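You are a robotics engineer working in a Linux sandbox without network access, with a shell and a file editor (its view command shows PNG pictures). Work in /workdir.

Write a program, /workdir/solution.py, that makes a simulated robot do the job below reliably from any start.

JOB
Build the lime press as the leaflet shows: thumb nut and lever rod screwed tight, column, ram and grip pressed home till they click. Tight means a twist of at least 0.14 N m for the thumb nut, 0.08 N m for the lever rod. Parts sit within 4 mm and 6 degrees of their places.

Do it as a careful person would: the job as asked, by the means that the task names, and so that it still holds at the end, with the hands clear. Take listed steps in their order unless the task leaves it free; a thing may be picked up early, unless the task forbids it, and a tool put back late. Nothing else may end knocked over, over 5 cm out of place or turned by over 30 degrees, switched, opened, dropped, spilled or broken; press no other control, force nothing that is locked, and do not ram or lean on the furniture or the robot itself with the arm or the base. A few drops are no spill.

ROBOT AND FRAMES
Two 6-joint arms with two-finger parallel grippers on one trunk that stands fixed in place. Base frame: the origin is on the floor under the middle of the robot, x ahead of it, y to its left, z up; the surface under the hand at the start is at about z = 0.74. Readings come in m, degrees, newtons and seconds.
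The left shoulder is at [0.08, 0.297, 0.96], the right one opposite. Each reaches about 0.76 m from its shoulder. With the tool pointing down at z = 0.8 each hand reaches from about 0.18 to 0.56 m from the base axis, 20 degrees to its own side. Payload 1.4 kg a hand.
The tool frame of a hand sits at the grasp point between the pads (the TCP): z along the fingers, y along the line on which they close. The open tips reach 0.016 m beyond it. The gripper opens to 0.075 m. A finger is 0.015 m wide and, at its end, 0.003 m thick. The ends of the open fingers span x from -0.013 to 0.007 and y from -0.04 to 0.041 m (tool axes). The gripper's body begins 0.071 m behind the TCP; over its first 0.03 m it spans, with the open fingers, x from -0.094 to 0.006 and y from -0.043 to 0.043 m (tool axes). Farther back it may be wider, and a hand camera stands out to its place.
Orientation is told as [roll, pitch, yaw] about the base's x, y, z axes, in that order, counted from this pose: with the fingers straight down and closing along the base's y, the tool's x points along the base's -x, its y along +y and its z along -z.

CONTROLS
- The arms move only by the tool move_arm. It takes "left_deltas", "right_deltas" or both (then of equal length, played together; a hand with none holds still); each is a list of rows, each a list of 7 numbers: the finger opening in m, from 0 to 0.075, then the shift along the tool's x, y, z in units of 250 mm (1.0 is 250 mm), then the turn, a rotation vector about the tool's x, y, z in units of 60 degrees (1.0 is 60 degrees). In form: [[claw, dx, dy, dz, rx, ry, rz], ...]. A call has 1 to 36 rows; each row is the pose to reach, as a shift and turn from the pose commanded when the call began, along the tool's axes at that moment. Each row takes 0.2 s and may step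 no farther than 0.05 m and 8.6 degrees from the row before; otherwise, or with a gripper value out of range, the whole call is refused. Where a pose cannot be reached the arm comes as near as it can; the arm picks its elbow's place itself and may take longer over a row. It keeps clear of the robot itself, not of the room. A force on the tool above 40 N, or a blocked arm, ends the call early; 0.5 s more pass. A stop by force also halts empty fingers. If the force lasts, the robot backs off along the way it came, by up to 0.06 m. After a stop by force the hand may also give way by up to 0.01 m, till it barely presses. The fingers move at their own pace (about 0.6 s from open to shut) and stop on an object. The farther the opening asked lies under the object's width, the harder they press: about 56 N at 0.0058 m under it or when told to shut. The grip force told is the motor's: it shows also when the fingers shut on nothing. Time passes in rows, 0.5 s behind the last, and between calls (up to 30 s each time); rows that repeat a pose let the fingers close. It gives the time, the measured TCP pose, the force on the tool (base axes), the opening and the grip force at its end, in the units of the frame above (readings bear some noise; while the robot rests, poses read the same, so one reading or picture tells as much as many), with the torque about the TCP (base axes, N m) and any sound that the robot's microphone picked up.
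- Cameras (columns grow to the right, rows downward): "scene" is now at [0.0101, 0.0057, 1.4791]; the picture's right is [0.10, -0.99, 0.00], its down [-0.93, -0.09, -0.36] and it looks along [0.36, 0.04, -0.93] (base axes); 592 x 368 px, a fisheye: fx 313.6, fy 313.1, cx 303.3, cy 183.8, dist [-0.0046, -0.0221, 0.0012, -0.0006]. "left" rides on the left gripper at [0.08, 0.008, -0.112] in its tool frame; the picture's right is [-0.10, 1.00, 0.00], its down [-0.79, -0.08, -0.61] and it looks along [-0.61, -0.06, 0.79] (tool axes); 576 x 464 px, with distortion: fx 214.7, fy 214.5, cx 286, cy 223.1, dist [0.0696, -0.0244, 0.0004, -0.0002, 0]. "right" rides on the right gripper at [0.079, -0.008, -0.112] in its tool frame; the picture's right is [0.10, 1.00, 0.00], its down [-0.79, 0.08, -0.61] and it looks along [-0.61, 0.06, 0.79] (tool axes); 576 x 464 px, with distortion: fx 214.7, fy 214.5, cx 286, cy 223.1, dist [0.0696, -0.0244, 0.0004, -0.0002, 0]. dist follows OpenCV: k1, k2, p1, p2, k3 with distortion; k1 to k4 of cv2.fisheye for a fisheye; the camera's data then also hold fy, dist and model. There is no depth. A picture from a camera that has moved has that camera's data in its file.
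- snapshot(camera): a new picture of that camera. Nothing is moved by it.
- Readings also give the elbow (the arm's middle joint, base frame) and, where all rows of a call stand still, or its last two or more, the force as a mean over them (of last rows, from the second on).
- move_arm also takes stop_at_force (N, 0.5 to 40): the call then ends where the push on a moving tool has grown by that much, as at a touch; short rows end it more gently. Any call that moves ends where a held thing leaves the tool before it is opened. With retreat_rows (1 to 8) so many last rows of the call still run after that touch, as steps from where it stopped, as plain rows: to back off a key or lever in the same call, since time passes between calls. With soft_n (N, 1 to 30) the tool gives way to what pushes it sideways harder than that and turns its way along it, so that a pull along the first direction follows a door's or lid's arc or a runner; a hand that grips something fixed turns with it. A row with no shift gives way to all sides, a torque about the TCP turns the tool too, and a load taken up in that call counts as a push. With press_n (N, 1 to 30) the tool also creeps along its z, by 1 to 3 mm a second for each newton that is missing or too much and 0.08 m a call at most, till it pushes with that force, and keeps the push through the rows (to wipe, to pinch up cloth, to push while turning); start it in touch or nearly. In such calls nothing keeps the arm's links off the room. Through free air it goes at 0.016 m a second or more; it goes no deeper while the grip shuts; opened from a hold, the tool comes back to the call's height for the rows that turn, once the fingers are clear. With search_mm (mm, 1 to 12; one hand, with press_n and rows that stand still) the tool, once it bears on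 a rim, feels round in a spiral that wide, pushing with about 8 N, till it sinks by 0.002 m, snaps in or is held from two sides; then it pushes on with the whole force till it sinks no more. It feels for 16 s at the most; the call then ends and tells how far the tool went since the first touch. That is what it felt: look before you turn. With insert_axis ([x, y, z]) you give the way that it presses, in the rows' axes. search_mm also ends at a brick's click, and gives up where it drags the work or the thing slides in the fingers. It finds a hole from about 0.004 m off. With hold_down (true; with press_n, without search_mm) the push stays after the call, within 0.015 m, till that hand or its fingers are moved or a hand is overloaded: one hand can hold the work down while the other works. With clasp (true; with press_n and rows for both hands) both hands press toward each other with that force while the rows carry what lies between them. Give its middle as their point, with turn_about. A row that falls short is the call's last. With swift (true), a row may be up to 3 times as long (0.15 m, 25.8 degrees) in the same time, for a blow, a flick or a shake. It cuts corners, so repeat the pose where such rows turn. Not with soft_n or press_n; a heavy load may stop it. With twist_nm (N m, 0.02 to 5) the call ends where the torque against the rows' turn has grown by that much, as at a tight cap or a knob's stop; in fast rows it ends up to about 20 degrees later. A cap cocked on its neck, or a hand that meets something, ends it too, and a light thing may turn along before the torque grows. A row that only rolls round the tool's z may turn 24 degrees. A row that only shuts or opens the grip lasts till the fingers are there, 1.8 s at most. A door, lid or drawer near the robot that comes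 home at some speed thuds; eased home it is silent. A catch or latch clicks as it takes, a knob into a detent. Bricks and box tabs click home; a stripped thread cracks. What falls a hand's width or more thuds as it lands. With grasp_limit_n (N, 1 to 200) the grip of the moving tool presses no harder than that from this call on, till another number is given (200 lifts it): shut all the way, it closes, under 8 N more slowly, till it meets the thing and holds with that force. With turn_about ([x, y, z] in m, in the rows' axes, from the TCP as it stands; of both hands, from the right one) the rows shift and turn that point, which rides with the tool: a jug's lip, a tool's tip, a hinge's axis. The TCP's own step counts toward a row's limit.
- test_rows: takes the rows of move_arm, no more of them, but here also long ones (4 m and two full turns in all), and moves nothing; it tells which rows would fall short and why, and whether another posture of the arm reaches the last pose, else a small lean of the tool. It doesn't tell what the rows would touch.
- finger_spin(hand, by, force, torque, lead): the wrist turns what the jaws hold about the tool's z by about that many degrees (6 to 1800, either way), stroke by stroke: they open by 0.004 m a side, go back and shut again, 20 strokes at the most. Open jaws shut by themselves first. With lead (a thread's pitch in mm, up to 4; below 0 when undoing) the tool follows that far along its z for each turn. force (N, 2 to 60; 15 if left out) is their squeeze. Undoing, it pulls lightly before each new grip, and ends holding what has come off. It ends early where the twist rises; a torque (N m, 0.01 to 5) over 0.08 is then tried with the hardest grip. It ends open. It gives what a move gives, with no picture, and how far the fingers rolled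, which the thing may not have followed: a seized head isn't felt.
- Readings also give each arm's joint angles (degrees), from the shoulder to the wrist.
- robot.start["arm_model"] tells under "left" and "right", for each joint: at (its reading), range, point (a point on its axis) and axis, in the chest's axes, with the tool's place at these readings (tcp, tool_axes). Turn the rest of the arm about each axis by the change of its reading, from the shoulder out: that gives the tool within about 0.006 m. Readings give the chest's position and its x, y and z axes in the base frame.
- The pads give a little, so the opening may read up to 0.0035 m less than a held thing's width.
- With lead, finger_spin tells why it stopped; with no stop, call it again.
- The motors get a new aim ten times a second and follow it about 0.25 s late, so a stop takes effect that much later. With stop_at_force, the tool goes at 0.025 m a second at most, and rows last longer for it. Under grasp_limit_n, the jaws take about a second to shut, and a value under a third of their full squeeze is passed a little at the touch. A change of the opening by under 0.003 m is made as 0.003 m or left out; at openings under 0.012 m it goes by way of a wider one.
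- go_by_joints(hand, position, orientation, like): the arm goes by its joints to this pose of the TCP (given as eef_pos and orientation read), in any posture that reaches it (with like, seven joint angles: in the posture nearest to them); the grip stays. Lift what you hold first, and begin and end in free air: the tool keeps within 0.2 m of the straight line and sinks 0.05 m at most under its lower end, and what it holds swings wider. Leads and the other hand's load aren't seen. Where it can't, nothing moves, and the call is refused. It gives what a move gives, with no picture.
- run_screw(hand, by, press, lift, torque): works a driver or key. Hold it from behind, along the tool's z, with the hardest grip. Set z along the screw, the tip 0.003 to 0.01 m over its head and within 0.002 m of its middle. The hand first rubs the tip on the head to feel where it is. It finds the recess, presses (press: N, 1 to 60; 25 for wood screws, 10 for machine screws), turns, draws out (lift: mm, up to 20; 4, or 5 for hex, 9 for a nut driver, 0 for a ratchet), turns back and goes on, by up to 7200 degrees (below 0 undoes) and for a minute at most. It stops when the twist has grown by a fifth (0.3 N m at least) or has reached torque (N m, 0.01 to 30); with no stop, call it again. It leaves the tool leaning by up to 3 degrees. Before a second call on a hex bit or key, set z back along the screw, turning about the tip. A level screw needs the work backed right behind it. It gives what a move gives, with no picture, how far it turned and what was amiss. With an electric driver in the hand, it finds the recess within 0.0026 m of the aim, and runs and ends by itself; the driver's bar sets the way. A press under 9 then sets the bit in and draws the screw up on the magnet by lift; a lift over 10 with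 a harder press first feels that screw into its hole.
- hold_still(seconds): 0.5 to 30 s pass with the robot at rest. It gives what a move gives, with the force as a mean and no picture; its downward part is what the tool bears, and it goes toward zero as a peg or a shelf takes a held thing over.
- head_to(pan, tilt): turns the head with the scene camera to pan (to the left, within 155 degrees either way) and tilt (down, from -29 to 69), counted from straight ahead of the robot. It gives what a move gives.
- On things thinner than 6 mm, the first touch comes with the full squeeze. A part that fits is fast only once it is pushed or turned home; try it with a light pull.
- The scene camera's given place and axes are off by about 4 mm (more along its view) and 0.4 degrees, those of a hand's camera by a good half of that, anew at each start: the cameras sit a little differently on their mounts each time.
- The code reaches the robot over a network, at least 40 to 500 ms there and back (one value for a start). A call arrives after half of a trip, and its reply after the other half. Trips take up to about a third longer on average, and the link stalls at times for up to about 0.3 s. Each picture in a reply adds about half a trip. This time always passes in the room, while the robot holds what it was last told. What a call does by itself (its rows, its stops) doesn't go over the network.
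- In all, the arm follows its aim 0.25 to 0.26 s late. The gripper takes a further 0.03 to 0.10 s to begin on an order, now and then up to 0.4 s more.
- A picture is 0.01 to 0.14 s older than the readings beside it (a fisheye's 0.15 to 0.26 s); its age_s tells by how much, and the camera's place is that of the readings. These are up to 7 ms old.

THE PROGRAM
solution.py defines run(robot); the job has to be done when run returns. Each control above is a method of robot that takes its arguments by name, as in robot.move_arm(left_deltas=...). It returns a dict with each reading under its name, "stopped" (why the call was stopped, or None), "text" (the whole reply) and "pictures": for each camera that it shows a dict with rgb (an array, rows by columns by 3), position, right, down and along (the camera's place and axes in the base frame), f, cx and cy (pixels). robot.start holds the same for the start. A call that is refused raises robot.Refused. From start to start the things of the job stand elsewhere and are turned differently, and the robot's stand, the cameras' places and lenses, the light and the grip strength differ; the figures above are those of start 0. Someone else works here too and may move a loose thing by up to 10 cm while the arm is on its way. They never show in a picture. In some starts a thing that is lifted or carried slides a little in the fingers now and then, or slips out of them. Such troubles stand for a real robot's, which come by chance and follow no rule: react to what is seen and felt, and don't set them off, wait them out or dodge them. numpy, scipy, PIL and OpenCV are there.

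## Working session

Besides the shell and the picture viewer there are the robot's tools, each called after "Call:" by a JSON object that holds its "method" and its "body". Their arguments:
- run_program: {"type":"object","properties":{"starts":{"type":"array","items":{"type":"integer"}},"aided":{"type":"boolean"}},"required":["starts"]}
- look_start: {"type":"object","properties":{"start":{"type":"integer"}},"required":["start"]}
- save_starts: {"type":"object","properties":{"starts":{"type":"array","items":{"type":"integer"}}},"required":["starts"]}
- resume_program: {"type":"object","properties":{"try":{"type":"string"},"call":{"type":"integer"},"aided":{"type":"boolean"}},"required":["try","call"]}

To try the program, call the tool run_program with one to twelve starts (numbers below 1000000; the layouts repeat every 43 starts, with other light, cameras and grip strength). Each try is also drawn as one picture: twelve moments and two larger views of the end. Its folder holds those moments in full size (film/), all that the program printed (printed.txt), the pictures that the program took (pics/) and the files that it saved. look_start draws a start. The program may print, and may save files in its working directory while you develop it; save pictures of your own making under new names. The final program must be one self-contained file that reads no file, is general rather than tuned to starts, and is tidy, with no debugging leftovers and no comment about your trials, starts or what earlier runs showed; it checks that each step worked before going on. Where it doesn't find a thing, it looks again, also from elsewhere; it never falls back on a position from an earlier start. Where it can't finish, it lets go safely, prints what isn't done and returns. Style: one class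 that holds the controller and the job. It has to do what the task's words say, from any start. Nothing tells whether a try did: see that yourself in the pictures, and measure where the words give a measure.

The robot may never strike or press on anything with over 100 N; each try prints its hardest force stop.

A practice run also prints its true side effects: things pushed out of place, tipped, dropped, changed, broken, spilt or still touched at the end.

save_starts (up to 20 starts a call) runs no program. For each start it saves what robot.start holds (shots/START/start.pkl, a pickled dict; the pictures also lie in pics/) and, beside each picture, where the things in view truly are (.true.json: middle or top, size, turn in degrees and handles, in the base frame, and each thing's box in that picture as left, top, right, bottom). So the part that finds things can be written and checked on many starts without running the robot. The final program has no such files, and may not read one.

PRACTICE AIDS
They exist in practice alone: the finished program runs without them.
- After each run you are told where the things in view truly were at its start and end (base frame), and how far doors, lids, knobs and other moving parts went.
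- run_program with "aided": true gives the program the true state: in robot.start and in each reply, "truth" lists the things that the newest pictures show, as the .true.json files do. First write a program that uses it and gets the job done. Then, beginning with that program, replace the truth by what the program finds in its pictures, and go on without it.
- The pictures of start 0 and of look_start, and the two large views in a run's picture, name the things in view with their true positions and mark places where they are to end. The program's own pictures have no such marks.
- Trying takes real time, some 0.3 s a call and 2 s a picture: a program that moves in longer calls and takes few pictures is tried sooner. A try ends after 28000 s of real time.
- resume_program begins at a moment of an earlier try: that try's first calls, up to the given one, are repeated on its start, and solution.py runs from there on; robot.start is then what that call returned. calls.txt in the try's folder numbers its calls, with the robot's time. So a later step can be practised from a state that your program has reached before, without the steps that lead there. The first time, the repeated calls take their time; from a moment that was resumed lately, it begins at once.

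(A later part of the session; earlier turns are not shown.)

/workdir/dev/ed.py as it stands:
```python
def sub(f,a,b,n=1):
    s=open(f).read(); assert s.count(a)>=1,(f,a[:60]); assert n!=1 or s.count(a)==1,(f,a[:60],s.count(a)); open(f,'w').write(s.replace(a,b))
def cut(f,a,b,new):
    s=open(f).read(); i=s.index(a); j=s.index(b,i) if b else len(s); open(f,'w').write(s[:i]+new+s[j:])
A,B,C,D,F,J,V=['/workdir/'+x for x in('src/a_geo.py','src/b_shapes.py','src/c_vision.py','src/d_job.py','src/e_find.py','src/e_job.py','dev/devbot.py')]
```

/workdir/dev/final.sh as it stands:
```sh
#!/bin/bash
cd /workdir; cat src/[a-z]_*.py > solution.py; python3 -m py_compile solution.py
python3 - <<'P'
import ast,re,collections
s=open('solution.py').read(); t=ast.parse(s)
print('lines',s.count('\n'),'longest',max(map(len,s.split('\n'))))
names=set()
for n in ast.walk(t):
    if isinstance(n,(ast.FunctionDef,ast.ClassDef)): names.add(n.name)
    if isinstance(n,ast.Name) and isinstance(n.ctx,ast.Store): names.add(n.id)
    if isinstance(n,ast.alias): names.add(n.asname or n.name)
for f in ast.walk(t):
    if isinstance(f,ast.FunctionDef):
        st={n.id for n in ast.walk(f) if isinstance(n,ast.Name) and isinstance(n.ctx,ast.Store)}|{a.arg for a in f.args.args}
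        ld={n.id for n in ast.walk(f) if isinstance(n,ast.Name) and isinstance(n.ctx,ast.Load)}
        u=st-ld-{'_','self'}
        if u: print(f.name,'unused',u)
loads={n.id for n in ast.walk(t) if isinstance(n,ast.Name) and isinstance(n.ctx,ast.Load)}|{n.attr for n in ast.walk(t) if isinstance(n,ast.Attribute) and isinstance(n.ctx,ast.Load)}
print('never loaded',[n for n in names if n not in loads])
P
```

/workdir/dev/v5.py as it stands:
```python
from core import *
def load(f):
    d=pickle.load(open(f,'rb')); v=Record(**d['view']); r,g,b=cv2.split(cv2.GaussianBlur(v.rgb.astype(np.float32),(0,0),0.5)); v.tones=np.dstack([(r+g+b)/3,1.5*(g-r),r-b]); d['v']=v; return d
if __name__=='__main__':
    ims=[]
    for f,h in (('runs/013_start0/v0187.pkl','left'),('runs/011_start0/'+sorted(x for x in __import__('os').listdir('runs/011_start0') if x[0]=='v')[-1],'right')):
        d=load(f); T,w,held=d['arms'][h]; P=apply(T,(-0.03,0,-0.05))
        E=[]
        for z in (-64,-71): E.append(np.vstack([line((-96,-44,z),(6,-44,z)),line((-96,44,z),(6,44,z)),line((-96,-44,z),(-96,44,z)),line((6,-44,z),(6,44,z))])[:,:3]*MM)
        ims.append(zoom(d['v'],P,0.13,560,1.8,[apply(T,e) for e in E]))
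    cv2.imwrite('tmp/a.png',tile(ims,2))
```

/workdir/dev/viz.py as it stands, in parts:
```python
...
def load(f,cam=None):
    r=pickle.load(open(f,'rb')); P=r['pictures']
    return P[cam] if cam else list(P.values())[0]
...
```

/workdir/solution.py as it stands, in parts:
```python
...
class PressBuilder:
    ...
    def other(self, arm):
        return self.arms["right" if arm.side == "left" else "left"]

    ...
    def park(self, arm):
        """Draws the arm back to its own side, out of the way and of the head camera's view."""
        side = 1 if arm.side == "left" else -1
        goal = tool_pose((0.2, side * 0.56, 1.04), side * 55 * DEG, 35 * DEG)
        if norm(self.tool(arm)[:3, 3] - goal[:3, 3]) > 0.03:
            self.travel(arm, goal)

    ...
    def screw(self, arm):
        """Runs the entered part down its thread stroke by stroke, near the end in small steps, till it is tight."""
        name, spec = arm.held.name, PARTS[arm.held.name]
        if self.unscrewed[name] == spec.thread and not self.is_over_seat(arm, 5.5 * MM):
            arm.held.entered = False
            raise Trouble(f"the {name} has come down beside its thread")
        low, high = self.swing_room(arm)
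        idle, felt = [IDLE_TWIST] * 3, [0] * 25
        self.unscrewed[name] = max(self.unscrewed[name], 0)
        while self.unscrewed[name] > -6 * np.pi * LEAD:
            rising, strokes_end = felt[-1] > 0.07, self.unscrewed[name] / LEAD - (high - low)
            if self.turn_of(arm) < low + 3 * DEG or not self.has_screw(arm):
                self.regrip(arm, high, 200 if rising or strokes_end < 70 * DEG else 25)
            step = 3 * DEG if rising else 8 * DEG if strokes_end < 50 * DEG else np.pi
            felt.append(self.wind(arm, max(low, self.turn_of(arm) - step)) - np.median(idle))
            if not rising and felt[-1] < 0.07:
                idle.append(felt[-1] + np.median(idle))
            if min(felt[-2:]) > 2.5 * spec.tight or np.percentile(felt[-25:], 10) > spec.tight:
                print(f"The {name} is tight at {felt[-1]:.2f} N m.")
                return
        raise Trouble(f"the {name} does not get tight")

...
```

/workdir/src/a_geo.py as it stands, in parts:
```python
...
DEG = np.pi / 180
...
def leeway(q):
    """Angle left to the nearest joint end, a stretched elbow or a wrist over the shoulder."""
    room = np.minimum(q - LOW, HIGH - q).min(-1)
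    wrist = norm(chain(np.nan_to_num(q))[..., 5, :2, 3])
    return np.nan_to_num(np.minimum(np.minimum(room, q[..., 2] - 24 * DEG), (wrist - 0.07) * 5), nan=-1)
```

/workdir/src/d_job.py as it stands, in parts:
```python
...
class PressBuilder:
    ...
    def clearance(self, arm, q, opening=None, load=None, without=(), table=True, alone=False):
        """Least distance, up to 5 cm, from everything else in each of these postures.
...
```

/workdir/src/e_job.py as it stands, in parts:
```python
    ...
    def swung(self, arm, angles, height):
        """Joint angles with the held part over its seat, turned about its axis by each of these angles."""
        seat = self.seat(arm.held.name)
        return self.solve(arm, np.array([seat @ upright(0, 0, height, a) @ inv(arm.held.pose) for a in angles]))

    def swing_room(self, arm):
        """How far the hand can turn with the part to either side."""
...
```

```bash
cd /workdir; export OMP_NUM_THREADS=1 OPENBLAS_NUM_THREADS=1; cat > dev/r40.py <<'E'
import pickle,glob,numpy as np,collections,sys
np.set_printoptions(precision=1,suppress=True,linewidth=200)
for f in sorted(glob.glob(f'runs/{sys.argv[1]}*/trace.pkl')):
    T=pickle.load(open(f,'rb'))
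    for name in ('nut','rod'):
        R=[t for t in T if t['held'] and t['held'][0]==name and t['who'] in('swing','regrip')]; W=[];G=[]
        for a,b in zip(R,R[1:]):
            if b['who']=='swing' and a['who']=='regrip' and a['grip']>15 and a['w']<(0.035 if name=='nut' else .02): W.append(a['w']*1e3)
            if b['who']=='swing' and b['w']>(0.036 if name=='nut' else 0.022): G.append(b['grip'])
        if W: print(f[5:-10],name,'strokes',len(W),'calls',len(R),'width',np.percentile(W,[0,50,100]),'grip open',max(G))
E
python3 dev/r40.py 050; for s in 248 148 149 150; do echo == $s; grep -B5 "swing tight" runs/050_start$s/log.txt | cut -c1-150; grep "^--- rod\|^--- nut" runs/050_start$s/log.txt; done; awk '/^--- rod/,/trouble/' runs/050_start148/log.txt | cut -c1-190
```

```text
050_start148 nut strokes 24 calls 172 width [25.4 26.4 27.1] grip open 0.2
050_start148 rod strokes 8 calls 73 width [14.9 15.2 15.2] grip open 0.1
050_start149 nut strokes 24 calls 149 width [25.  25.4 25.6] grip open 0.1
050_start149 rod strokes 9 calls 66 width [14.8 15.1 15.3] grip open 0.1
050_start150 nut strokes 96 calls 491 width [25.2 26.2 27.2] grip open 0.2
050_start150 rod strokes 21 calls 143 width [14.8 15.1 15.4] grip open 0.2
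050_start248 nut strokes 54 calls 255 width [25.1 26.9 27.5] grip open 0.2
050_start248 rod strokes 21 calls 152 width [14.9 15.1 15.4] grip open 0.2
== 248
   swing -3 h 0.02 [-0.4 -0.3 2.2 0.1 0.1 -1.9] M 0.30 [-1.6, -0.7, 2.6] w 0.0257 [0.0 0.0 -0.0] yaw -79 tilt 0
   swing -4 h 0.01 [-0.5 -0.4 2.2 0.2 0.2 -3.2] M 0.31 [-2.5, 0.5, 2.6] w 0.0257 [0.0 0.0 -0.0] yaw -81 tilt 0
   swing -5 h 0.01 [-0.4 -0.4 2.2 0.3 0.2 -4.3] M 0.37 [-1.8, 0.5, 2.9] w 0.0257 [0.0 0.0 -0.0] yaw -82 tilt 0
   swing -6 h 0.01 [-0.3 -0.2 1.8 0.1 0.3 -5.1] M 0.56 [-0.9, -1.0, 1.1] w 0.0257 [0.0 0.0 -0.0] yaw -83 tilt 0
   swing -7 h 0.01 [-0.3 -0.2 1.8 -0.0 0.4 -5.2] M 0.62 [-2.9, -0.5, 0.9] w 0.0257 [0.0 0.0 -0.0] yaw -83 tilt 0
   swing tight
--
   swing 9 h -0.04 [-1.1 2.0 1.6 1.1 -1.2 9.6] M 0.18 [4.8, 2.7, 2.4] w 0.0149 [-1.0 -1.0 -1.3] yaw 14 tilt 2
   swing 7 h -0.04 [-1.0 2.4 1.6 1.0 -1.5 7.0] M 0.24 [5.3, 2.9, 1.6] w 0.0149 [-2.0 -1.0 -0.3] yaw 14 tilt 2
   swing 4 h -0.05 [-1.3 2.8 1.9 1.2 -1.4 4.5] M 0.25 [6.8, 3.9, 2.3] w 0.0149 [-2.0 -1.0 -0.3] yaw 14 tilt 2
   swing 1 h -0.06 [-1.3 3.1 2.0 1.2 -1.3 2.0] M 0.36 [7.2, 4.1, 1.6] w 0.0149 [-2.0 -1.0 -0.3] yaw 14 tilt 2
   swing -1 h -0.07 [-0.9 3.3 1.7 1.2 -1.5 -0.2] M 0.33 [4.9, 1.7, 1.4] w 0.0149 [-2.0 -1.0 -0.3] yaw 14 tilt 2
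   swing tight
--- nut  left (0, 25, 0) score 4.8 stop None cpu 0.3 t 895.8
--- rod  right (0, 45, 0) score 4.1 stop None cpu 0.4 t 1508.0
== 148
   swing 32 h -0.66 [-1.4 -0.4 2.2 -0.1 -0.5 33.8] M 0.31 [2.7, -0.4, 4.4] w 0.0251 [0.0 0.0 -0.0] yaw 191 tilt 0
   swing 31 h -0.67 [-1.5 -0.3 2.2 -0.1 -0.4 32.1] M 0.31 [0.0, -0.8, 4.9] w 0.0251 [0.0 0.0 -0.0] yaw 189 tilt 0
   swing 29 h -0.67 [-1.4 -0.3 2.2 -0.2 -0.4 30.5] M 0.33 [0.0, -1.8, 5.3] w 0.0251 [0.0 0.0 -0.0] yaw 188 tilt 0
   swing 27 h -0.67 [-1.2 -0.3 2.3 -0.6 -0.4 29.6] M 0.45 [0.4, -0.8, 3.1] w 0.0251 [0.0 0.0 -0.0] yaw 187 tilt 0
   swing 26 h -0.68 [-1.1 -0.2 2.2 -0.6 -0.6 29.0] M 0.53 [-1.4, -2.9, 3.1] w 0.0251 [0.0 0.0 -0.0] yaw 187 tilt 0
   swing tight
--
   swing 15 h -0.07 [0.8 -1.1 -1.2 0.9 -2.2 16.8] M 0.21 [-3.6, -2.5, 0.8] w 0.0149 [-1.0 -1.0 -0.3] yaw 42 tilt 2
   swing 13 h -0.08 [0.2 -1.0 -1.1 0.7 -2.2 15.1] M 0.23 [-1.0, -1.2, -0.5] w 0.0149 [-1.0 -1.0 -0.3] yaw 40 tilt 2
   swing 12 h -0.08 [0.4 -1.0 -1.2 0.8 -2.1 13.2] M 0.19 [-2.9, -3.4, -0.9] w 0.0149 [-1.0 -1.0 -0.3] yaw 39 tilt 2
   swing 10 h -0.09 [0.3 -1.0 -1.2 0.7 -2.3 11.9] M 0.31 [-1.6, -1.7, 0.6] w 0.0149 [-1.0 -1.0 -0.3] yaw 38 tilt 2
   swing 8 h -0.09 [0.4 -0.8 -0.8 0.5 -2.2 11.0] M 0.38 [-3.0, -3.7, -0.4] w 0.0149 [-1.0 0.0 -0.3] yaw 37 tilt 1
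   swing tight
--- nut  right (0, 45, 0) score 4.2 stop None cpu 0.2 t 770.5
--- rod  right (0, 45, 0) score 4.3 stop None cpu 0.2 t 1301.8
== 149
   swing 1 h -0.38 [-1.2 -0.1 2.0 -0.3 0.1 2.6] M 0.30 [3.8, -4.6, 2.8] w 0.025 [0.0 0.0 -0.0] yaw 70 tilt 0
   swing -1 h -0.38 [-1.3 -0.2 2.1 -0.2 0.0 1.1] M 0.30 [3.2, -4.2, 2.1] w 0.025 [0.0 0.0 -0.0] yaw 68 tilt 0
   swing -2 h -0.39 [-1.1 -0.1 2.1 -0.4 -0.1 -0.2] M 0.35 [3.5, -4.4, 1.8] w 0.025 [0.0 0.0 -0.0] yaw 67 tilt 0
   swing -3 h -0.39 [-1.1 -0.1 1.9 -0.3 0.1 -0.8] M 0.49 [-0.1, -1.8, 0.1] w 0.025 [0.0 0.0 -0.0] yaw 67 tilt 0
   swing -4 h -0.39 [-1.2 -0.2 2.0 -0.4 -0.1 -1.2] M 0.54 [3.2, -4.4, 1.9] w 0.025 [0.0 0.0 -0.0] yaw 67 tilt 0
   swing tight
--
   swing 51 h 0.01 [-0.3 -0.0 -0.5 -0.3 -1.6 52.2] M 0.17 [-1.0, -1.5, -0.4] w 0.015 [-1.0 -1.0 -0.3] yaw 261 tilt 2
   swing 48 h 0.01 [-0.3 0.1 -0.4 -0.2 -1.6 50.2] M 0.19 [-0.8, -1.9, -0.3] w 0.015 [-1.0 -1.0 -0.3] yaw 259 tilt 2
   swing 46 h -0.00 [-0.4 0.2 -0.5 -0.3 -1.6 48.1] M 0.25 [-2.7, -3.8, -0.3] w 0.015 [-1.0 -1.0 -0.3] yaw 257 tilt 2
   swing 44 h -0.01 [-0.4 0.2 -0.3 -0.3 -1.6 46.1] M 0.26 [1.4, -0.5, -0.1] w 0.015 [-1.0 -1.0 -0.3] yaw 255 tilt 2
   swing 42 h -0.01 [-0.4 0.9 -0.1 -0.1 -1.7 44.3] M 0.35 [0.5, -2.1, -0.3] w 0.015 [-1.0 0.0 -0.3] yaw 255 tilt 1
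   swing tight
--- nut  left (0, 35, 0) score 4.6 stop None cpu 0.4 t 731.2
--- rod  right (0, 45, 0) score 4.1 stop None cpu 0.4 t 1162.8
== 150
   swing -7 h -0.76 [0.2 -0.3 1.0 -0.1 -0.1 -6.7] M 0.33 [-2.1, -1.6, 4.2] w 0.0269 [0.0 0.0 -0.0] yaw -8 tilt 0
   swing -9 h -0.76 [0.1 -0.4 1.0 -0.2 -0.1 -8.2] M 0.35 [-3.0, -1.6, 2.8] w 0.0269 [0.0 0.0 -0.0] yaw -10 tilt 0
   swing 12 h -0.77 [0.8 0.1 2.0 -0.3 -0.4 13.0] M 0.41 [2.5, -4.1, 2.6] w 0.0252 [0.0 0.0 -0.0] yaw -10 tilt 0
   swing 11 h -0.77 [0.9 0.2 1.6 -0.5 -0.3 12.2] M 0.53 [-0.3, -1.7, 3.3] w 0.0252 [0.0 0.0 -0.0] yaw -10 tilt 0
   swing 10 h -0.77 [1.1 0.0 1.6 -0.6 -0.4 11.8] M 0.59 [1.5, -3.6, 5.9] w 0.0252 [0.0 0.0 -0.0] yaw -10 tilt 0
   swing tight
--
   swing 17 h 0.00 [1.1 0.3 2.5 0.6 -2.1 18.1] M 0.18 [6.1, 3.9, 2.8] w 0.0148 [-1.0 -1.0 -1.3] yaw 121 tilt 2
   swing 15 h -0.01 [0.8 0.5 2.3 0.9 -2.1 15.7] M 0.25 [1.2, 0.1, 0.2] w 0.0148 [-1.0 -1.0 -0.3] yaw 119 tilt 2
   swing 12 h -0.02 [0.9 0.6 2.4 0.9 -2.0 13.6] M 0.23 [1.5, -0.7, 0.8] w 0.0148 [-1.0 -1.0 -0.3] yaw 119 tilt 2
   swing 10 h -0.02 [1.1 0.5 3.0 0.7 -2.2 11.5] M 0.39 [8.6, 5.0, 2.9] w 0.0148 [-1.0 -0.0 -0.3] yaw 119 tilt 2
   swing 8 h -0.03 [1.0 0.9 3.1 0.7 -2.1 9.4] M 0.29 [7.4, 3.9, 2.4] w 0.0148 [-1.0 -0.0 -0.3] yaw 119 tilt 2
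   swing tight
--- nut  left (0, 25, 0) score 4.9 stop None cpu 0.3 t 839.0
--- rod  right (0, 45, 0) score 4.1 stop None cpu 0.4 t 1840.4
--- rod  right (0, 45, 0) score 4.3 stop None cpu 0.2 t 1301.8
   part 612 rod error [-1.3 -2.2 -1.1] -> [-0.5 -2.1 -1.1] P0/0 ho53/183 ro53/110
   load 622  est [-0.2 0.2 45.3 -0.5 -2.3 0.9] true [-1.0 0.0 44.7] yaw 61 tilt 2 ba55/183 ba46/294 ro48/87 ro63/40 ge59/274 ge54/302 worth 0.50
   HOLD 625 2 rod slid [2.7 -0.6 -4.8 0.1 -8.6 0.0] error [-6.9 0.8 2.5] 2 ba56/183 ba46/296 ro59/87 ro42/38 ge61/268 ge53/301 worth 0.52
   load 625  est [1.2 -2.0 33.1 -2.2 -10.7 0.6] true [-1.0 -1.0 29.7] yaw 61 tilt 2 ba56/183 ba46/296 ro59/87 ro42/38 ge61/268 ge53/301 worth 0.52
   probe 630 [1.8 0.4 19.8 0.1 -2.4 0.8] F [-6.3, -3.3, -0.2] w 0.0149
   press 3.5 631 [1.1 -0.0 19.2 0.1 -2.3 0.8] F [-1.6, -1.2, 4.7] w 0.0149
   stir 632 [-0.6 -2.2 11.3 -0.3 -1.2 0.7] F [2.3, 1.2, -0.8] w 0.0149
== state rodin 632 t 1364.7
   HOLD 636 2 rod same [0.1 0.1 -0.0 -0.3 -0.1 -0.1] error [-8.1 1.1 4.2] 6 ba52/291 ba47/295 ro57/79 ro21/28 ge57/259 ge47/292 worth 0.40
   load 636 touch est [-0.6 -2.0 10.0 -0.1 -3.0 0.7] true [5.0 -3.0 5.7] yaw 61 tilt 6 ba52/291 ba47/295 ro57/79 ro21/28 ge57/259 ge47/292 worth 0.40
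   stir 638 [-1.6 -2.6 11.4 0.0 -2.0 0.4] F [2.8, 3.4, 4.7] w 0.0152
   HOLD 641 2 rod same [-1.3 0.2 2.0 -0.2 -0.5 0.1] error [-5.4 0.8 2.9] 6 ba55/309 ba47/296 ro55/83 ro33/30 ge57/275 ge48/292 worth 0.49
   load 641 touch est [1.1 -2.0 8.7 0.2 -2.9 0.5] true [4.0 -3.0 5.7] yaw 61 tilt 6 ba55/309 ba47/296 ro55/83 ro33/30 ge57/275 ge48/292 worth 0.49
   stir 643 [-0.4 -2.5 9.2 0.5 -2.0 0.3] F [3.3, 1.5, 4.9] w 0.0152
   HOLD 646 2 rod same [-0.3 0.1 0.3 -0.1 -0.5 0.0] error [-5.4 0.6 3.0] 5 ba53/313 ba47/295 ro58/82 ro29/31 ge57/276 ge49/294 worth 0.47
   load 646 touch est [1.1 -2.0 7.7 0.5 -2.9 0.3] true [4.0 -3.0 4.7] yaw 61 tilt 5 ba53/313 ba47/295 ro58/82 ro29/31 ge57/276 ge49/294 worth 0.47
   stir 648 [-0.1 -1.9 8.5 0.8 -2.2 0.3] F [-0.9, -0.8, 1.2] w 0.0152
   HOLD 651 2 rod same [-0.5 0.0 0.7 -0.0 -0.5 0.0] error [-4.7 0.4 2.3] 5 ba54/315 ba48/296 ro57/80 ro29/28 ge58/279 ge48/294 worth 0.42
   load 651 touch est [1.7 -2.1 7.0 0.6 -2.8 0.4] true [4.0 -3.0 4.7] yaw 62 tilt 5 ba54/315 ba48/296 ro57/80 ro29/28 ge58/279 ge48/294 worth 0.42
   stir 653 [0.5 -2.5 6.2 1.0 -1.8 0.3] F [4.9, 2.3, 3.3] w 0.0152
   load 657 touch est [1.6 -1.7 5.0 1.3 -2.9 0.5] true [3.0 -3.0 2.7] yaw 62 tilt 5 ba54/324 ba46/295 ro57/79 ro50/23 ge59/266 ge49/291 worth 0.51
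   stir 659 [1.2 -2.5 6.1 1.0 -1.9 0.3] F [2.6, 1.7, 2.4] w 0.0152
   load 663 touch est [2.1 -1.7 5.0 1.0 -2.9 0.5] true [3.0 -3.0 2.7] yaw 63 tilt 5 ba57/319 ba46/294 ro57/76 ro56/25 ge58/272 ge50/292 worth 0.55
   stir 665 [1.7 -1.8 7.8 1.1 -2.3 0.3] F [-2.5, -1.8, -1.2] w 0.0152
!!! trouble 666 the rod does not slide down
```

```bash
cd /workdir; export OMP_NUM_THREADS=1 OPENBLAS_NUM_THREADS=1; tail -3 dev/off.py | cut -c1-250; cat > dev/r47.py <<'E'
from off import *
import sys
for run in sys.argv[1:]:
  for tag in ('nutin','rodin'):
    s=PressBuilder.__new__(PressBuilder); vars(s).update(pickle.load(open(sorted(glob.glob(f'runs/{run}/state_{tag}*.pkl'))[0],'rb'))); s.reply={'left_gripper_width':.075,'right_gripper_width':.075}
    arm=next(a for a in s.arms.values() if a.held); q=s.swung(arm,np.arange(-70,71,10)*DEG,0.002); q0=np.nan_to_num(q)
    print(run,tag,np.array(s.swing_room(arm))/DEG); print('  leeway',(leeway(q)/DEG).astype(int))
    for alone,o in ((False,.018),(False,.014),(True,.018)): print('  gap',alone,o,(s.clearance(arm,q0,arm.held.width+o,without=["column","gear head"],alone=alone)*1e3).astype(int))
E
python3 dev/r47.py 050_start150 050_start248
```

```text
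    return (apply(inv(s.things['base'])@T,SHAPES[n].middle)-apply(inv(true_base(s)),t['centre']))*1e3
def state(run,tag):
    s=PressBuilder.__new__(PressBuilder); vars(s).update(pickle.load(open(sorted(glob.glob(f'runs/{run}/state_{tag}*.pkl'))[0],'rb'))); s.reply={'left_gripper_width':.075,'right_gripper_width':.075}; upgrade(s); return s
050_start150 nutin [-15.  15.]
  leeway [26 31 34 37 38 39 38 36 33 29 24 18 11  3 -3]
  gap False 0.018 [  5   9   4   0   0   3   9  15  13   4  -3 -11 -17 -30 -40]
  gap False 0.014 [  6   9   4   0   1   5  11  17  13   4  -3 -11 -17 -30 -40]
  gap True 0.018 [37 37 36 36 37 37 38 38 37 37 37 36 36 36 37]
050_start150 rodin [-15.  20.]
  leeway [ 47  51  53  54  53  50  46  39  29  12 -57 -57 -57 -57 -57]
  gap False 0.018 [-36 -28 -22 -14  -5   5  11  12  14  15  50  50  50  50  50]
  gap False 0.014 [-36 -28 -22 -14  -5   5  13  14  15  16  50  50  50  50  50]
  gap True 0.018 [ 9  9 10 11 12 11 11 12 14 15 50 50 50 50 50]
050_start248 nutin [-15.  25.]
  leeway [19 25 29 32 35 36 36 35 33 30 26 20 14  7  0]
  gap False 0.018 [  4   8   3  -1  -1   3   9  16  13  11   5  -1 -10 -30 -43]
  gap False 0.014 [  5   7   3  -1   0   5  11  17  13  11   5  -1 -10 -30 -43]
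  gap True 0.018 [38 37 37 37 37 37 37 38 38 38 38 37 37 37 37]
050_start248 rodin [-10.  25.]
  leeway [ 58  62  64  65  63  60  54  46  35  21   4 -57 -57 -57 -57]
  gap False 0.018 [-45 -44 -37 -27 -16  -4   9  13  12  13  13  50  50  50  50]
  gap False 0.014 [-45 -44 -37 -27 -16  -4   9  14  14  15  15  50  50  50  50]
  gap True 0.018 [ 7  8  9 12 12 12 12 13 12 13 13 50 50 50 50]
```

```bash
cd /workdir; cat > dev/e61.py <<'E'
from ed import *
sub(J,'''        low, high = self.swing_room(arm)
''','''        if np.ptp(self.swing_room(arm)) < 85 * DEG:
            with contextlib.suppress(Trouble):
                self.park(self.other(arm))
        low, high = self.swing_room(arm)
''')
E
cd dev; python3 e61.py; cd ..; dev/final.sh; cp solution.py bak/solution_051.py; cp -r src bak/src_051; tail -8 solution.py; grep -n "open(\|pickle\|truth" solution.py
```

```text
lines 2276 longest 119
never loaded ['__init__', 'run', '_']
            print(f"Giving up, because {trouble}. Not fitted:", ", ".join(n for n in PARTS if n not in self.built))
        for arm in self.arms.values():
                self.persist(self.leave, arm)


def run(robot):
    PressBuilder(robot).build()
```

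Call:
{"method": "run_program", "body": {"starts": [301,304,308,312,316,319,322,328,334,335,340,343]}}

```text
start 301: the program ran to its end; ended at 1509 s after 675 calls; force stops 0; side effects: none; picture: runs/051_start301/film.png
truly, at the start (base frame, m): juice cup middle [0.267, 0.058, 0.767], turned -174.0 degrees; ring arm middle [0.465, 0.171, 0.757], turned 47.0 degrees; funnel middle [0.46, -0.33, 0.784], turned -94.0 degrees; strainer cone middle [0.299, 0.305, 0.752], turned 76.0 degrees; pressing dome middle [0.222, -0.294, 0.76], turned 103.0 degrees; spacer sleeve middle [0.22, 0.182, 0.759], turned 22.0 degrees; gear head middle [0.452, 0.318, 0.756], turned -138.0 degrees; square column middle [0.464, -0.264, 0.853], turned -94.0 degrees; thumb nut middle [0.434, -0.184, 0.749], turned -33.0 degrees; ram middle [0.456, -0.383, 0.797], turned -94.0 degrees; lever rod middle [0.454, -0.423, 0.803], turned -94.0 degrees; lever grip middle [0.305, -0.304, 0.752], turned -88.0 degrees; parts holder middle [0.459, -0.336, 0.767], turned -94.0 degrees; press base middle [0.395, -0.07, 0.764], turned -90.0 degrees; crank middle [0.449, 0.518, 0.762], turned -82.0 degrees; leaflet middle [0.681, 0.079, 0.873], turned -86.0 degrees
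truly, at the end (base frame, m): juice cup middle [0.369, -0.07, 0.787], turned 50.0 degrees; ring arm middle [0.399, -0.07, 0.856], turned -90.0 degrees; funnel middle [0.371, -0.069, 0.841], turned -14.0 degrees; strainer cone middle [0.371, -0.069, 0.867], turned -1.0 degrees; pressing dome middle [0.371, -0.07, 0.878], turned 117.0 degrees; gear head middle [0.409, -0.081, 0.927], turned -90.0 degrees; square column middle [0.445, -0.07, 0.859], turned -90.0 degrees; thumb nut middle [0.445, -0.07, 0.953], turned -53.0 degrees; ram middle [0.369, -0.07, 0.929], turned 15.0 degrees; lever rod middle [0.404, -0.096, 0.973], turned -47.0 degrees; lever grip middle [0.403, -0.096, 1.007], turned -180.0 degrees; crank middle [0.449, 0.518, 0.762], turned -82.0 degrees; bearing block middle [0.45, 0.625, 0.752], turned -84.0 degrees; bearing block middle [0.45, 0.68, 0.752], turned -96.0 degrees; parts holder middle [0.458, -0.336, 0.767], turned -94.0 degrees; steel comb middle [0.549, 0.503, 0.781], turned -90.0 degrees
The nut is tight at 0.50 N m.
The rod is tight at 0.25 N m.
The press is built.

start 304: the program ran to its end; ended at 1510 s after 791 calls; force stops 0; side effects: none; picture: runs/051_start304/film.png
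truly, at the start (base frame, m): juice cup middle [0.227, 0.092, 0.767], turned -64.0 degrees; ring arm middle [0.306, 0.488, 0.757], turned -160.0 degrees; funnel middle [0.461, -0.063, 0.784], turned -102.0 degrees; strainer cone middle [0.255, 0.321, 0.752], turned -150.0 degrees; pressing dome middle [0.316, -0.069, 0.76], turned 171.0 degrees; spacer sleeve middle [0.207, 0.233, 0.759], turned 63.0 degrees; gear head middle [0.494, 0.36, 0.756], turned 35.0 degrees; square column middle [0.474, 0.002, 0.853], turned -102.0 degrees; thumb nut middle [0.438, -0.217, 0.749], turned 24.0 degrees; ram middle [0.45, -0.116, 0.797], turned -102.0 degrees; lever rod middle [0.442, -0.155, 0.803], turned -102.0 degrees; lever grip middle [0.252, -0.169, 0.752], turned 95.0 degrees; press base middle [0.395, 0.13, 0.764], turned -90.0 degrees; parts holder middle [0.46, -0.069, 0.767], turned -102.0 degrees
truly, at the end (base frame, m): juice cup middle [0.369, 0.13, 0.787], turned 162.0 degrees; ring arm middle [0.399, 0.13, 0.856], turned -90.0 degrees; strainer cone middle [0.37, 0.13, 0.867], turned -90.0 degrees; pressing dome middle [0.371, 0.131, 0.878], turned -38.0 degrees; spacer sleeve middle [0.445, 0.13, 0.893], turned 0.0 degrees; gear head middle [0.409, 0.12, 0.927], turned -90.0 degrees; square column middle [0.445, 0.13, 0.859], turned -90.0 degrees; thumb nut middle [0.445, 0.13, 0.953], turned 27.0 degrees; ram middle [0.37, 0.13, 0.929], turned -29.0 degrees; lever rod middle [0.403, 0.104, 0.972], turned -60.0 degrees; lever grip middle [0.402, 0.103, 1.007], turned -179.0 degrees; crank middle [0.449, 0.718, 0.762], turned -82.0 degrees
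The nut is tight at 0.56 N m.
The rod is tight at 0.28 N m.
The press is built.

start 308: the program ran to its end; ended at 1488 s after 777 calls; force stops 0; side effects: none; picture: runs/051_start308/film.png
truly, at the start (base frame, m): juice cup middle [0.338, 0.085, 0.767], turned -39.0 degrees; ring arm middle [0.508, 0.291, 0.757], turned 1.0 degrees; funnel middle [0.542, -0.161, 0.784], turned -98.0 degrees; strainer cone middle [0.599, 0.32, 0.752], turned -156.0 degrees; pressing dome middle [0.717, -0.228, 0.76], turned 36.0 degrees; spacer sleeve middle [0.316, 0.435, 0.759], turned -144.0 degrees; gear head middle [0.356, 0.306, 0.756], turned -113.0 degrees; square column middle [0.551, -0.096, 0.853], turned -98.0 degrees; thumb nut middle [0.432, 0.214, 0.749], turned -164.0 degrees; ram middle [0.534, -0.215, 0.797], turned -98.0 degrees; lever rod middle [0.529, -0.255, 0.803], turned -98.0 degrees; lever grip middle [0.356, -0.139, 0.752], turned 163.0 degrees; press base middle [0.495, 0.08, 0.764], turned -90.0 degrees; parts holder middle [0.541, -0.167, 0.767], turned -98.0 degrees
truly, at the end (base frame, m): juice cup middle [0.47, 0.079, 0.787], turned -158.0 degrees; ring arm middle [0.499, 0.08, 0.856], turned -90.0 degrees; funnel middle [0.471, 0.08, 0.841], turned -149.0 degrees; strainer cone middle [0.47, 0.08, 0.867], turned -97.0 degrees; pressing dome middle [0.471, 0.081, 0.878], turned 53.0 degrees; spacer sleeve middle [0.545, 0.08, 0.893], turned 90.0 degrees; gear head middle [0.509, 0.069, 0.927], turned -90.0 degrees; square column middle [0.545, 0.08, 0.859], turned -90.0 degrees; thumb nut middle [0.545, 0.08, 0.953], turned -66.0 degrees; ram middle [0.47, 0.081, 0.929], turned -151.0 degrees; lever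 rod middle [0.504, 0.054, 0.973], turned -105.0 degrees; lever grip middle [0.502, 0.054, 1.007], turned 179.0 degrees
The nut is tight at 0.52 N m.
The rod is tight at 0.28 N m.
The press is built.

start 312: the program ran to its end; ended at 1663 s after 737 calls; force stops 0; side effects: none; picture: runs/051_start312/film.png
truly, at the start (base frame, m): juice cup middle [0.448, 0.171, 0.767], turned 78.0 degrees; ring arm middle [0.49, 0.267, 0.757], turned 78.0 degrees; funnel middle [0.465, -0.226, 0.784], turned -90.0 degrees; strainer cone middle [0.296, 0.275, 0.752], turned 82.0 degrees; pressing dome middle [0.613, -0.282, 0.76], turned 24.0 degrees; spacer sleeve middle [0.382, -0.131, 0.759], turned 166.0 degrees; gear head middle [0.38, 0.372, 0.756], turned 101.0 degrees; square column middle [0.465, -0.16, 0.853], turned -90.0 degrees; thumb nut middle [0.231, -0.093, 0.749], turned -150.0 degrees; ram middle [0.465, -0.28, 0.797], turned -90.0 degrees; lever rod middle [0.465, -0.32, 0.803], turned -90.0 degrees; lever grip middle [0.518, -0.075, 0.752], turned 179.0 degrees; parts holder middle [0.465, -0.232, 0.767], turned -90.0 degrees; press base middle [0.395, 0.03, 0.764], turned -90.0 degrees
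truly, at the end (base frame, m): juice cup middle [0.369, 0.03, 0.787], turned 167.0 degrees; ring arm middle [0.399, 0.03, 0.856], turned -90.0 degrees; strainer cone middle [0.37, 0.031, 0.867], turned 123.0 degrees; pressing dome middle [0.371, 0.031, 0.878], turned 34.0 degrees; spacer sleeve middle [0.445, 0.03, 0.893], turned 180.0 degrees; gear head middle [0.409, 0.019, 0.927], turned -90.0 degrees; square column middle [0.445, 0.03, 0.859], turned -90.0 degrees; thumb nut middle [0.445, 0.03, 0.953], turned -67.0 degrees; ram middle [0.37, 0.03, 0.929], turned -14.0 degrees; lever rod middle [0.403, 0.003, 0.972], turned -29.0 degrees; lever grip middle [0.402, 0.002, 1.006], turned -174.0 degrees; crank middle [0.449, 0.618, 0.762], turned -82.0 degrees; bearing block middle [0.45, 0.725, 0.752], turned -84.0 degrees; bearing block middle [0.45, 0.78, 0.752], turned -96.0 degrees; steel comb middle [0.549, 0.603, 0.781], turned -90.0 degrees
The nut is tight at 0.51 N m.
The rod is tight at 0.31 N m.
The press is built.

start 316: the program ran to its end; ended at 1555 s after 696 calls; force stops 0; side effects: none; picture: runs/051_start316/film.png
truly, at the start (base frame, m): juice cup middle [0.352, -0.185, 0.767], turned 168.0 degrees; ring arm middle [0.337, 0.207, 0.757], turned -58.0 degrees; funnel middle [0.54, -0.227, 0.784], turned -94.0 degrees; strainer cone middle [0.339, 0.339, 0.752], turned 177.0 degrees; pressing dome middle [0.67, -0.255, 0.76], turned 5.0 degrees; spacer sleeve middle [0.329, 0.099, 0.759], turned -134.0 degrees; gear head middle [0.47, 0.293, 0.756], turned 5.0 degrees; square column middle [0.545, -0.161, 0.853], turned -94.0 degrees; thumb nut middle [0.342, -0.076, 0.749], turned -10.0 degrees; ram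 middle [0.536, -0.281, 0.797], turned -94.0 degrees; lever rod middle [0.534, -0.321, 0.803], turned -94.0 degrees; lever grip middle [0.414, -0.401, 0.752], turned 13.0 degrees; press base middle [0.495, -0.02, 0.764], turned -90.0 degrees; parts holder middle [0.54, -0.233, 0.767], turned -94.0 degrees
truly, at the end (base frame, m): juice cup middle [0.469, -0.019, 0.787], turned -117.0 degrees; ring arm middle [0.499, -0.02, 0.856], turned -90.0 degrees; funnel middle [0.471, -0.021, 0.841], turned -180.0 degrees; strainer cone middle [0.47, -0.02, 0.867], turned 88.0 degrees; pressing dome middle [0.471, -0.021, 0.878], turned 3.0 degrees; spacer sleeve middle [0.545, -0.02, 0.893], turned -180.0 degrees; gear head middle [0.509, -0.031, 0.927], turned -90.0 degrees; square column middle [0.545, -0.02, 0.859], turned -90.0 degrees; thumb nut middle [0.545, -0.02, 0.953], turned -69.0 degrees; ram middle [0.47, -0.021, 0.929], turned 1.0 degrees; lever rod middle [0.504, -0.047, 0.972], turned -44.0 degrees; lever grip middle [0.503, -0.048, 1.007], turned -172.0 degrees; crank middle [0.549, 0.568, 0.762], turned -82.0 degrees
The nut is tight at 0.62 N m.
The rod is tight at 0.30 N m.
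The press is built.

start 319: the program ran to its end; ended at 1424 s after 682 calls; force stops 0; side effects: none; picture: runs/051_start319/film.png
truly, at the start (base frame, m): juice cup middle [0.349, 0.257, 0.767], turned 80.0 degrees; ring arm middle [0.22, 0.262, 0.757], turned 23.0 degrees; funnel middle [0.51, -0.189, 0.784], turned -92.0 degrees; strainer cone middle [0.445, 0.241, 0.752], turned -93.0 degrees; pressing dome middle [0.284, -0.256, 0.76], turned -106.0 degrees; spacer sleeve middle [0.379, -0.121, 0.759], turned 85.0 degrees; gear head middle [0.277, 0.434, 0.756], turned 69.0 degrees; square column middle [0.512, -0.123, 0.853], turned -92.0 degrees; thumb nut middle [0.217, -0.17, 0.749], turned -9.0 degrees; ram middle [0.508, -0.243, 0.797], turned -92.0 degrees; lever rod middle [0.507, -0.283, 0.803], turned -92.0 degrees; lever grip middle [0.314, -0.087, 0.752], turned 66.0 degrees; press base middle [0.395, 0.08, 0.764], turned -90.0 degrees; parts holder middle [0.51, -0.195, 0.767], turned -92.0 degrees; crank middle [0.449, 0.668, 0.762], turned -82.0 degrees
truly, at the end (base frame, m): juice cup middle [0.37, 0.08, 0.787], turned 20.0 degrees; ring arm middle [0.399, 0.08, 0.856], turned -91.0 degrees; funnel middle [0.37, 0.081, 0.841], turned -151.0 degrees; strainer cone middle [0.37, 0.08, 0.867], turned -137.0 degrees; pressing dome middle [0.371, 0.081, 0.878], turned -1.0 degrees; gear head middle [0.409, 0.07, 0.927], turned -91.0 degrees; thumb nut middle [0.445, 0.08, 0.953], turned 160.0 degrees; ram middle [0.369, 0.081, 0.929], turned -1.0 degrees; lever rod middle [0.403, 0.054, 0.973], turned -46.0 degrees; lever grip middle [0.402, 0.054, 1.007], turned 161.0 degrees; crank middle [0.449,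 0.668, 0.762], turned -82.0 degrees; bearing block middle [0.45, 0.775, 0.752], turned -84.0 degrees; steel comb middle [0.549, 0.653, 0.781], turned -90.0 degrees
The nut is tight at 0.47 N m.
The rod is tight at 0.34 N m.
The press is built.

start 322: the program ran to its end; ended at 1813 s after 765 calls; force stops 0; side effects: none; picture: runs/051_start322/film.png
truly, at the start (base frame, m): juice cup middle [0.27, 0.393, 0.767], turned -173.0 degrees; ring arm middle [0.56, 0.354, 0.757], turned -150.0 degrees; funnel middle [0.481, -0.103, 0.784], turned -91.0 degrees; strainer cone middle [0.215, 0.069, 0.752], turned -94.0 degrees; pressing dome middle [0.366, -0.141, 0.76], turned -148.0 degrees; spacer sleeve middle [0.271, 0.324, 0.759], turned -77.0 degrees; gear head middle [0.363, 0.378, 0.756], turned 25.0 degrees; square column middle [0.482, -0.037, 0.853], turned -91.0 degrees; thumb nut middle [0.383, 0.276, 0.749], turned 172.0 degrees; ram middle [0.48, -0.157, 0.797], turned -91.0 degrees; lever rod middle [0.48, -0.197, 0.803], turned -91.0 degrees; lever grip middle [0.375, -0.222, 0.752], turned -4.0 degrees; press base middle [0.395, 0.13, 0.764], turned -90.0 degrees; parts holder middle [0.481, -0.109, 0.767], turned -91.0 degrees; crank middle [0.449, 0.718, 0.762], turned -82.0 degrees
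truly, at the end (base frame, m): juice cup middle [0.369, 0.13, 0.787], turned 111.0 degrees; ring arm middle [0.399, 0.13, 0.856], turned -90.0 degrees; funnel middle [0.37, 0.131, 0.841], turned -164.0 degrees; strainer cone middle [0.37, 0.131, 0.867], turned 161.0 degrees; pressing dome middle [0.371, 0.13, 0.878], turned -102.0 degrees; gear head middle [0.409, 0.12, 0.927], turned -90.0 degrees; square column middle [0.445, 0.13, 0.859], turned -90.0 degrees; thumb nut middle [0.445, 0.13, 0.953], turned 110.0 degrees; ram middle [0.37, 0.13, 0.929], turned -29.0 degrees; lever rod middle [0.403, 0.104, 0.972], turned -60.0 degrees; lever grip middle [0.402, 0.103, 1.007], turned -176.0 degrees; crank middle [0.449, 0.718, 0.762], turned -82.0 degrees
Trouble: the nut is not where it was
The nut is tight at 0.52 N m.
Trouble: the rod does not slide down
Trouble: the rod has come down beside its thread
The rod is tight at 0.36 N m.
The press is built.

start 328: the program ran to its end; ended at 1743 s after 716 calls; force stops 0; side effects: none; picture: runs/051_start328/film.png
truly, at the start (base frame, m): juice cup middle [0.458, 0.093, 0.767], turned -69.0 degrees; ring arm middle [0.532, 0.271, 0.757], turned 81.0 degrees; funnel middle [0.437, -0.3, 0.784], turned -89.0 degrees; strainer cone middle [0.305, 0.118, 0.752], turned -165.0 degrees; pressing dome middle [0.322, -0.209, 0.76], turned -149.0 degrees; spacer sleeve middle [0.391, 0.062, 0.759], turned -20.0 degrees; gear head middle [0.396, 0.239, 0.756], turned 90.0 degrees; square column middle [0.436, -0.234, 0.853], turned -89.0 degrees; thumb nut middle [0.278, -0.074, 0.749], turned -121.0 degrees; ram middle [0.438, -0.354, 0.797], turned -89.0 degrees; lever rod middle [0.439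, -0.394, 0.803], turned -89.0 degrees; lever grip middle [0.576, -0.145, 0.752], turned 85.0 degrees; press base middle [0.445, -0.07, 0.764], turned -90.0 degrees; parts holder middle [0.437, -0.306, 0.767], turned -89.0 degrees
truly, at the end (base frame, m): juice cup middle [0.419, -0.07, 0.787], turned -144.0 degrees; ring arm middle [0.449, -0.07, 0.856], turned -90.0 degrees; funnel middle [0.421, -0.07, 0.841], turned -29.0 degrees; strainer cone middle [0.421, -0.069, 0.867], turned -46.0 degrees; pressing dome middle [0.421, -0.07, 0.878], turned -119.0 degrees; spacer sleeve middle [0.495, -0.07, 0.893], turned 0.0 degrees; gear head middle [0.459, -0.081, 0.927], turned -90.0 degrees; square column middle [0.495, -0.07, 0.859], turned -90.0 degrees; thumb nut middle [0.495, -0.07, 0.953], turned 131.0 degrees; ram middle [0.42, -0.07, 0.929], turned 0.0 degrees; lever rod middle [0.454, -0.097, 0.973], turned -15.0 degrees; lever grip middle [0.453, -0.097, 1.007], turned -151.0 degrees; crank middle [0.499, 0.518, 0.762], turned -82.0 degrees; bearing block middle [0.5, 0.625, 0.752], turned -84.0 degrees; bearing block middle [0.5, 0.68, 0.752], turned -96.0 degrees
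The nut is tight at 0.46 N m.
The rod is tight at 0.30 N m.
The press is built.

start 334: the program ran to its end; ended at 1588 s after 692 calls; force stops 0; side effects: none; picture: runs/051_start334/film.png
truly, at the start (base frame, m): juice cup middle [0.252, 0.201, 0.767], turned 125.0 degrees; ring arm middle [0.479, 0.274, 0.757], turned -112.0 degrees; funnel middle [0.5, -0.203, 0.784], turned -92.0 degrees; strainer cone middle [0.401, 0.445, 0.752], turned 140.0 degrees; pressing dome middle [0.386, -0.23, 0.76], turned -121.0 degrees; spacer sleeve middle [0.182, 0.174, 0.759], turned -178.0 degrees; gear head middle [0.268, 0.402, 0.756], turned -59.0 degrees; square column middle [0.502, -0.137, 0.853], turned -92.0 degrees; thumb nut middle [0.335, -0.089, 0.749], turned 60.0 degrees; ram middle [0.498, -0.257, 0.797], turned -92.0 degrees; lever rod middle [0.497, -0.297, 0.803], turned -92.0 degrees; lever grip middle [0.224, 0.105, 0.752], turned -39.0 degrees; parts holder middle [0.5, -0.209, 0.767], turned -92.0 degrees; press base middle [0.395, 0.08, 0.764], turned -90.0 degrees
truly, at the end (base frame, m): juice cup middle [0.37, 0.079, 0.787], turned 20.0 degrees; ring arm middle [0.399, 0.08, 0.856], turned -90.0 degrees; funnel middle [0.37, 0.08, 0.841], turned -152.0 degrees; strainer cone middle [0.37, 0.08, 0.867], turned 59.0 degrees; pressing dome middle [0.371, 0.08, 0.878], turned -31.0 degrees; spacer sleeve middle [0.445, 0.08, 0.893], turned 180.0 degrees; gear head middle [0.409, 0.069, 0.927], turned -90.0 degrees; square column middle [0.445, 0.08, 0.859], turned -90.0 degrees; thumb nut middle [0.445, 0.08, 0.953], turned 120.0 degrees; ram middle [0.37, 0.08, 0.929], turned 0.0 degrees; lever rod middle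 [0.403, 0.053, 0.972], turned 30.0 degrees; lever grip middle [0.402, 0.052, 1.006], turned -158.0 degrees; crank middle [0.449, 0.668, 0.762], turned -82.0 degrees; bearing block middle [0.45, 0.775, 0.752], turned -84.0 degrees
Trouble: no clear way for the right arm
Trouble: the sleeve is not where it was
The nut is tight at 0.44 N m.
The rod is tight at 0.47 N m.
The press is built.

start 335: the program ran to its end; ended at 1757 s after 710 calls; force stops 0; side effects: none; picture: runs/051_start335/film.png
truly, at the start (base frame, m): juice cup middle [0.238, 0.089, 0.767], turned 69.0 degrees; ring arm middle [0.422, 0.229, 0.757], turned 16.0 degrees; funnel middle [0.411, -0.177, 0.784], turned -101.0 degrees; strainer cone middle [0.243, 0.195, 0.752], turned -105.0 degrees; pressing dome middle [0.238, -0.279, 0.76], turned 128.0 degrees; spacer sleeve middle [0.337, 0.219, 0.759], turned 114.0 degrees; gear head middle [0.467, 0.388, 0.756], turned 151.0 degrees; square column middle [0.424, -0.112, 0.853], turned -101.0 degrees; thumb nut middle [0.237, -0.015, 0.749], turned 122.0 degrees; ram middle [0.4, -0.23, 0.797], turned -101.0 degrees; lever rod middle [0.392, -0.269, 0.803], turned -101.0 degrees; lever grip middle [0.222, -0.109, 0.752], turned 4.0 degrees; press base middle [0.395, 0.08, 0.764], turned -90.0 degrees; parts holder middle [0.41, -0.183, 0.767], turned -101.0 degrees; leaflet middle [0.698, 0.154, 0.873], turned -95.0 degrees
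truly, at the end (base frame, m): juice cup middle [0.369, 0.081, 0.787], turned -112.0 degrees; ring arm middle [0.399, 0.081, 0.856], turned -90.0 degrees; strainer cone middle [0.37, 0.08, 0.867], turned 0.0 degrees; pressing dome middle [0.371, 0.081, 0.878], turned -98.0 degrees; gear head middle [0.409, 0.07, 0.927], turned -90.0 degrees; square column middle [0.445, 0.08, 0.859], turned -90.0 degrees; thumb nut middle [0.445, 0.08, 0.953], turned -172.0 degrees; ram middle [0.37, 0.081, 0.929], turned -151.0 degrees; lever rod middle [0.403, 0.053, 0.972], turned -46.0 degrees; lever grip middle [0.403, 0.052, 1.007], turned 168.0 degrees; crank middle [0.449, 0.668, 0.762], turned -82.0 degrees; bearing block middle [0.45, 0.775, 0.752], turned -84.0 degrees
The nut is tight at 0.53 N m.
The rod is tight at 0.29 N m.
The press is built.

start 340: the program ran to its end; ended at 1545 s after 759 calls; force stops 0; side effects: none; picture: runs/051_start340/film.png
truly, at the start (base frame, m): juice cup middle [0.51, 0.269, 0.767], turned -160.0 degrees; ring arm middle [0.503, 0.367, 0.757], turned 95.0 degrees; funnel middle [0.469, -0.127, 0.784], turned -107.0 degrees; strainer cone middle [0.245, 0.193, 0.752], turned 175.0 degrees; pressing dome middle [0.338, -0.025, 0.76], turned -98.0 degrees; spacer sleeve middle [0.388, 0.459, 0.759], turned -69.0 degrees; gear head middle [0.504, 0.5, 0.756], turned 48.0 degrees; square column middle [0.489, -0.064, 0.853], turned -107.0 degrees; thumb nut middle [0.186, -0.081, 0.749], turned 125.0 degrees; ram middle [0.453, -0.179, 0.797], turned -107.0 degrees; lever rod middle [0.442, -0.217, 0.803], turned -107.0 degrees; lever grip middle [0.549, 0.114, 0.752], turned -168.0 degrees; press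 base middle [0.395, 0.13, 0.764], turned -90.0 degrees; parts holder middle [0.468, -0.133, 0.767], turned -107.0 degrees
truly, at the end (base frame, m): juice cup middle [0.37, 0.13, 0.787], turned 170.0 degrees; ring arm middle [0.399, 0.13, 0.856], turned -90.0 degrees; funnel middle [0.37, 0.131, 0.841], turned -134.0 degrees; strainer cone middle [0.37, 0.13, 0.867], turned -78.0 degrees; pressing dome middle [0.371, 0.13, 0.878], turned -12.0 degrees; gear head middle [0.409, 0.119, 0.927], turned -90.0 degrees; square column middle [0.445, 0.13, 0.859], turned -90.0 degrees; thumb nut middle [0.445, 0.13, 0.953], turned -131.0 degrees; ram middle [0.37, 0.13, 0.929], turned -154.0 degrees; lever rod middle [0.404, 0.103, 0.973], turned -74.0 degrees; lever grip middle [0.403, 0.103, 1.007], turned 140.0 degrees; crank middle [0.449, 0.718, 0.762], turned -82.0 degrees
Trouble: the strainer is not where it was
The nut is tight at 0.46 N m.
The rod is tight at 0.31 N m.
The press is built.

start 343: the program ran to its end; ended at 1498 s after 688 calls; force stops 0; side effects: none; picture: runs/051_start343/film.png
truly, at the start (base frame, m): juice cup middle [0.532, 0.041, 0.767], turned -169.0 degrees; ring arm middle [0.51, 0.241, 0.757], turned -174.0 degrees; funnel middle [0.483, -0.281, 0.784], turned -80.0 degrees; strainer cone middle [0.226, 0.329, 0.752], turned -79.0 degrees; pressing dome middle [0.278, -0.274, 0.76], turned -135.0 degrees; spacer sleeve middle [0.482, 0.377, 0.759], turned 143.0 degrees; gear head middle [0.353, 0.247, 0.756], turned 44.0 degrees; square column middle [0.471, -0.216, 0.853], turned -80.0 degrees; thumb nut middle [0.293, -0.158, 0.749], turned -157.0 degrees; ram middle [0.492, -0.334, 0.797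], turned -80.0 degrees; lever rod middle [0.498, -0.374, 0.803], turned -80.0 degrees; lever grip middle [0.202, -0.089, 0.752], turned -144.0 degrees; parts holder middle [0.484, -0.287, 0.767], turned -80.0 degrees; press base middle [0.395, -0.02, 0.764], turned -90.0 degrees; crank middle [0.449, 0.568, 0.762], turned -82.0 degrees; steel comb middle [0.549, 0.553, 0.781], turned -90.0 degrees
truly, at the end (base frame, m): juice cup middle [0.37, -0.019, 0.787], turned -124.0 degrees; ring arm middle [0.399, -0.02, 0.856], turned -91.0 degrees; strainer cone middle [0.37, -0.019, 0.867], turned 103.0 degrees; pressing dome middle [0.371, -0.018, 0.878], turned -30.0 degrees; gear head middle [0.409, -0.03, 0.927], turned -91.0 degrees; thumb nut middle [0.445, -0.02, 0.953], turned 144.0 degrees; ram middle [0.37, -0.018, 0.929], turned 29.0 degrees; lever rod middle [0.403, -0.046, 0.972], turned -150.0 degrees; lever grip middle [0.402, -0.047, 1.006], turned 178.0 degrees; crank middle [0.449, 0.568, 0.762], turned -82.0 degrees; bearing block middle [0.45, 0.675, 0.752], turned -84.0 degrees; bearing block middle [0.45, 0.73, 0.752], turned -96.0 degrees; steel comb middle [0.549, 0.553, 0.781], turned -90.0 degrees; steel comb middle [0.549, 0.667, 0.781], turned -90.0 degrees
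The nut is tight at 0.38 N m.
The rod is tight at 0.29 N m.
The press is built.
```

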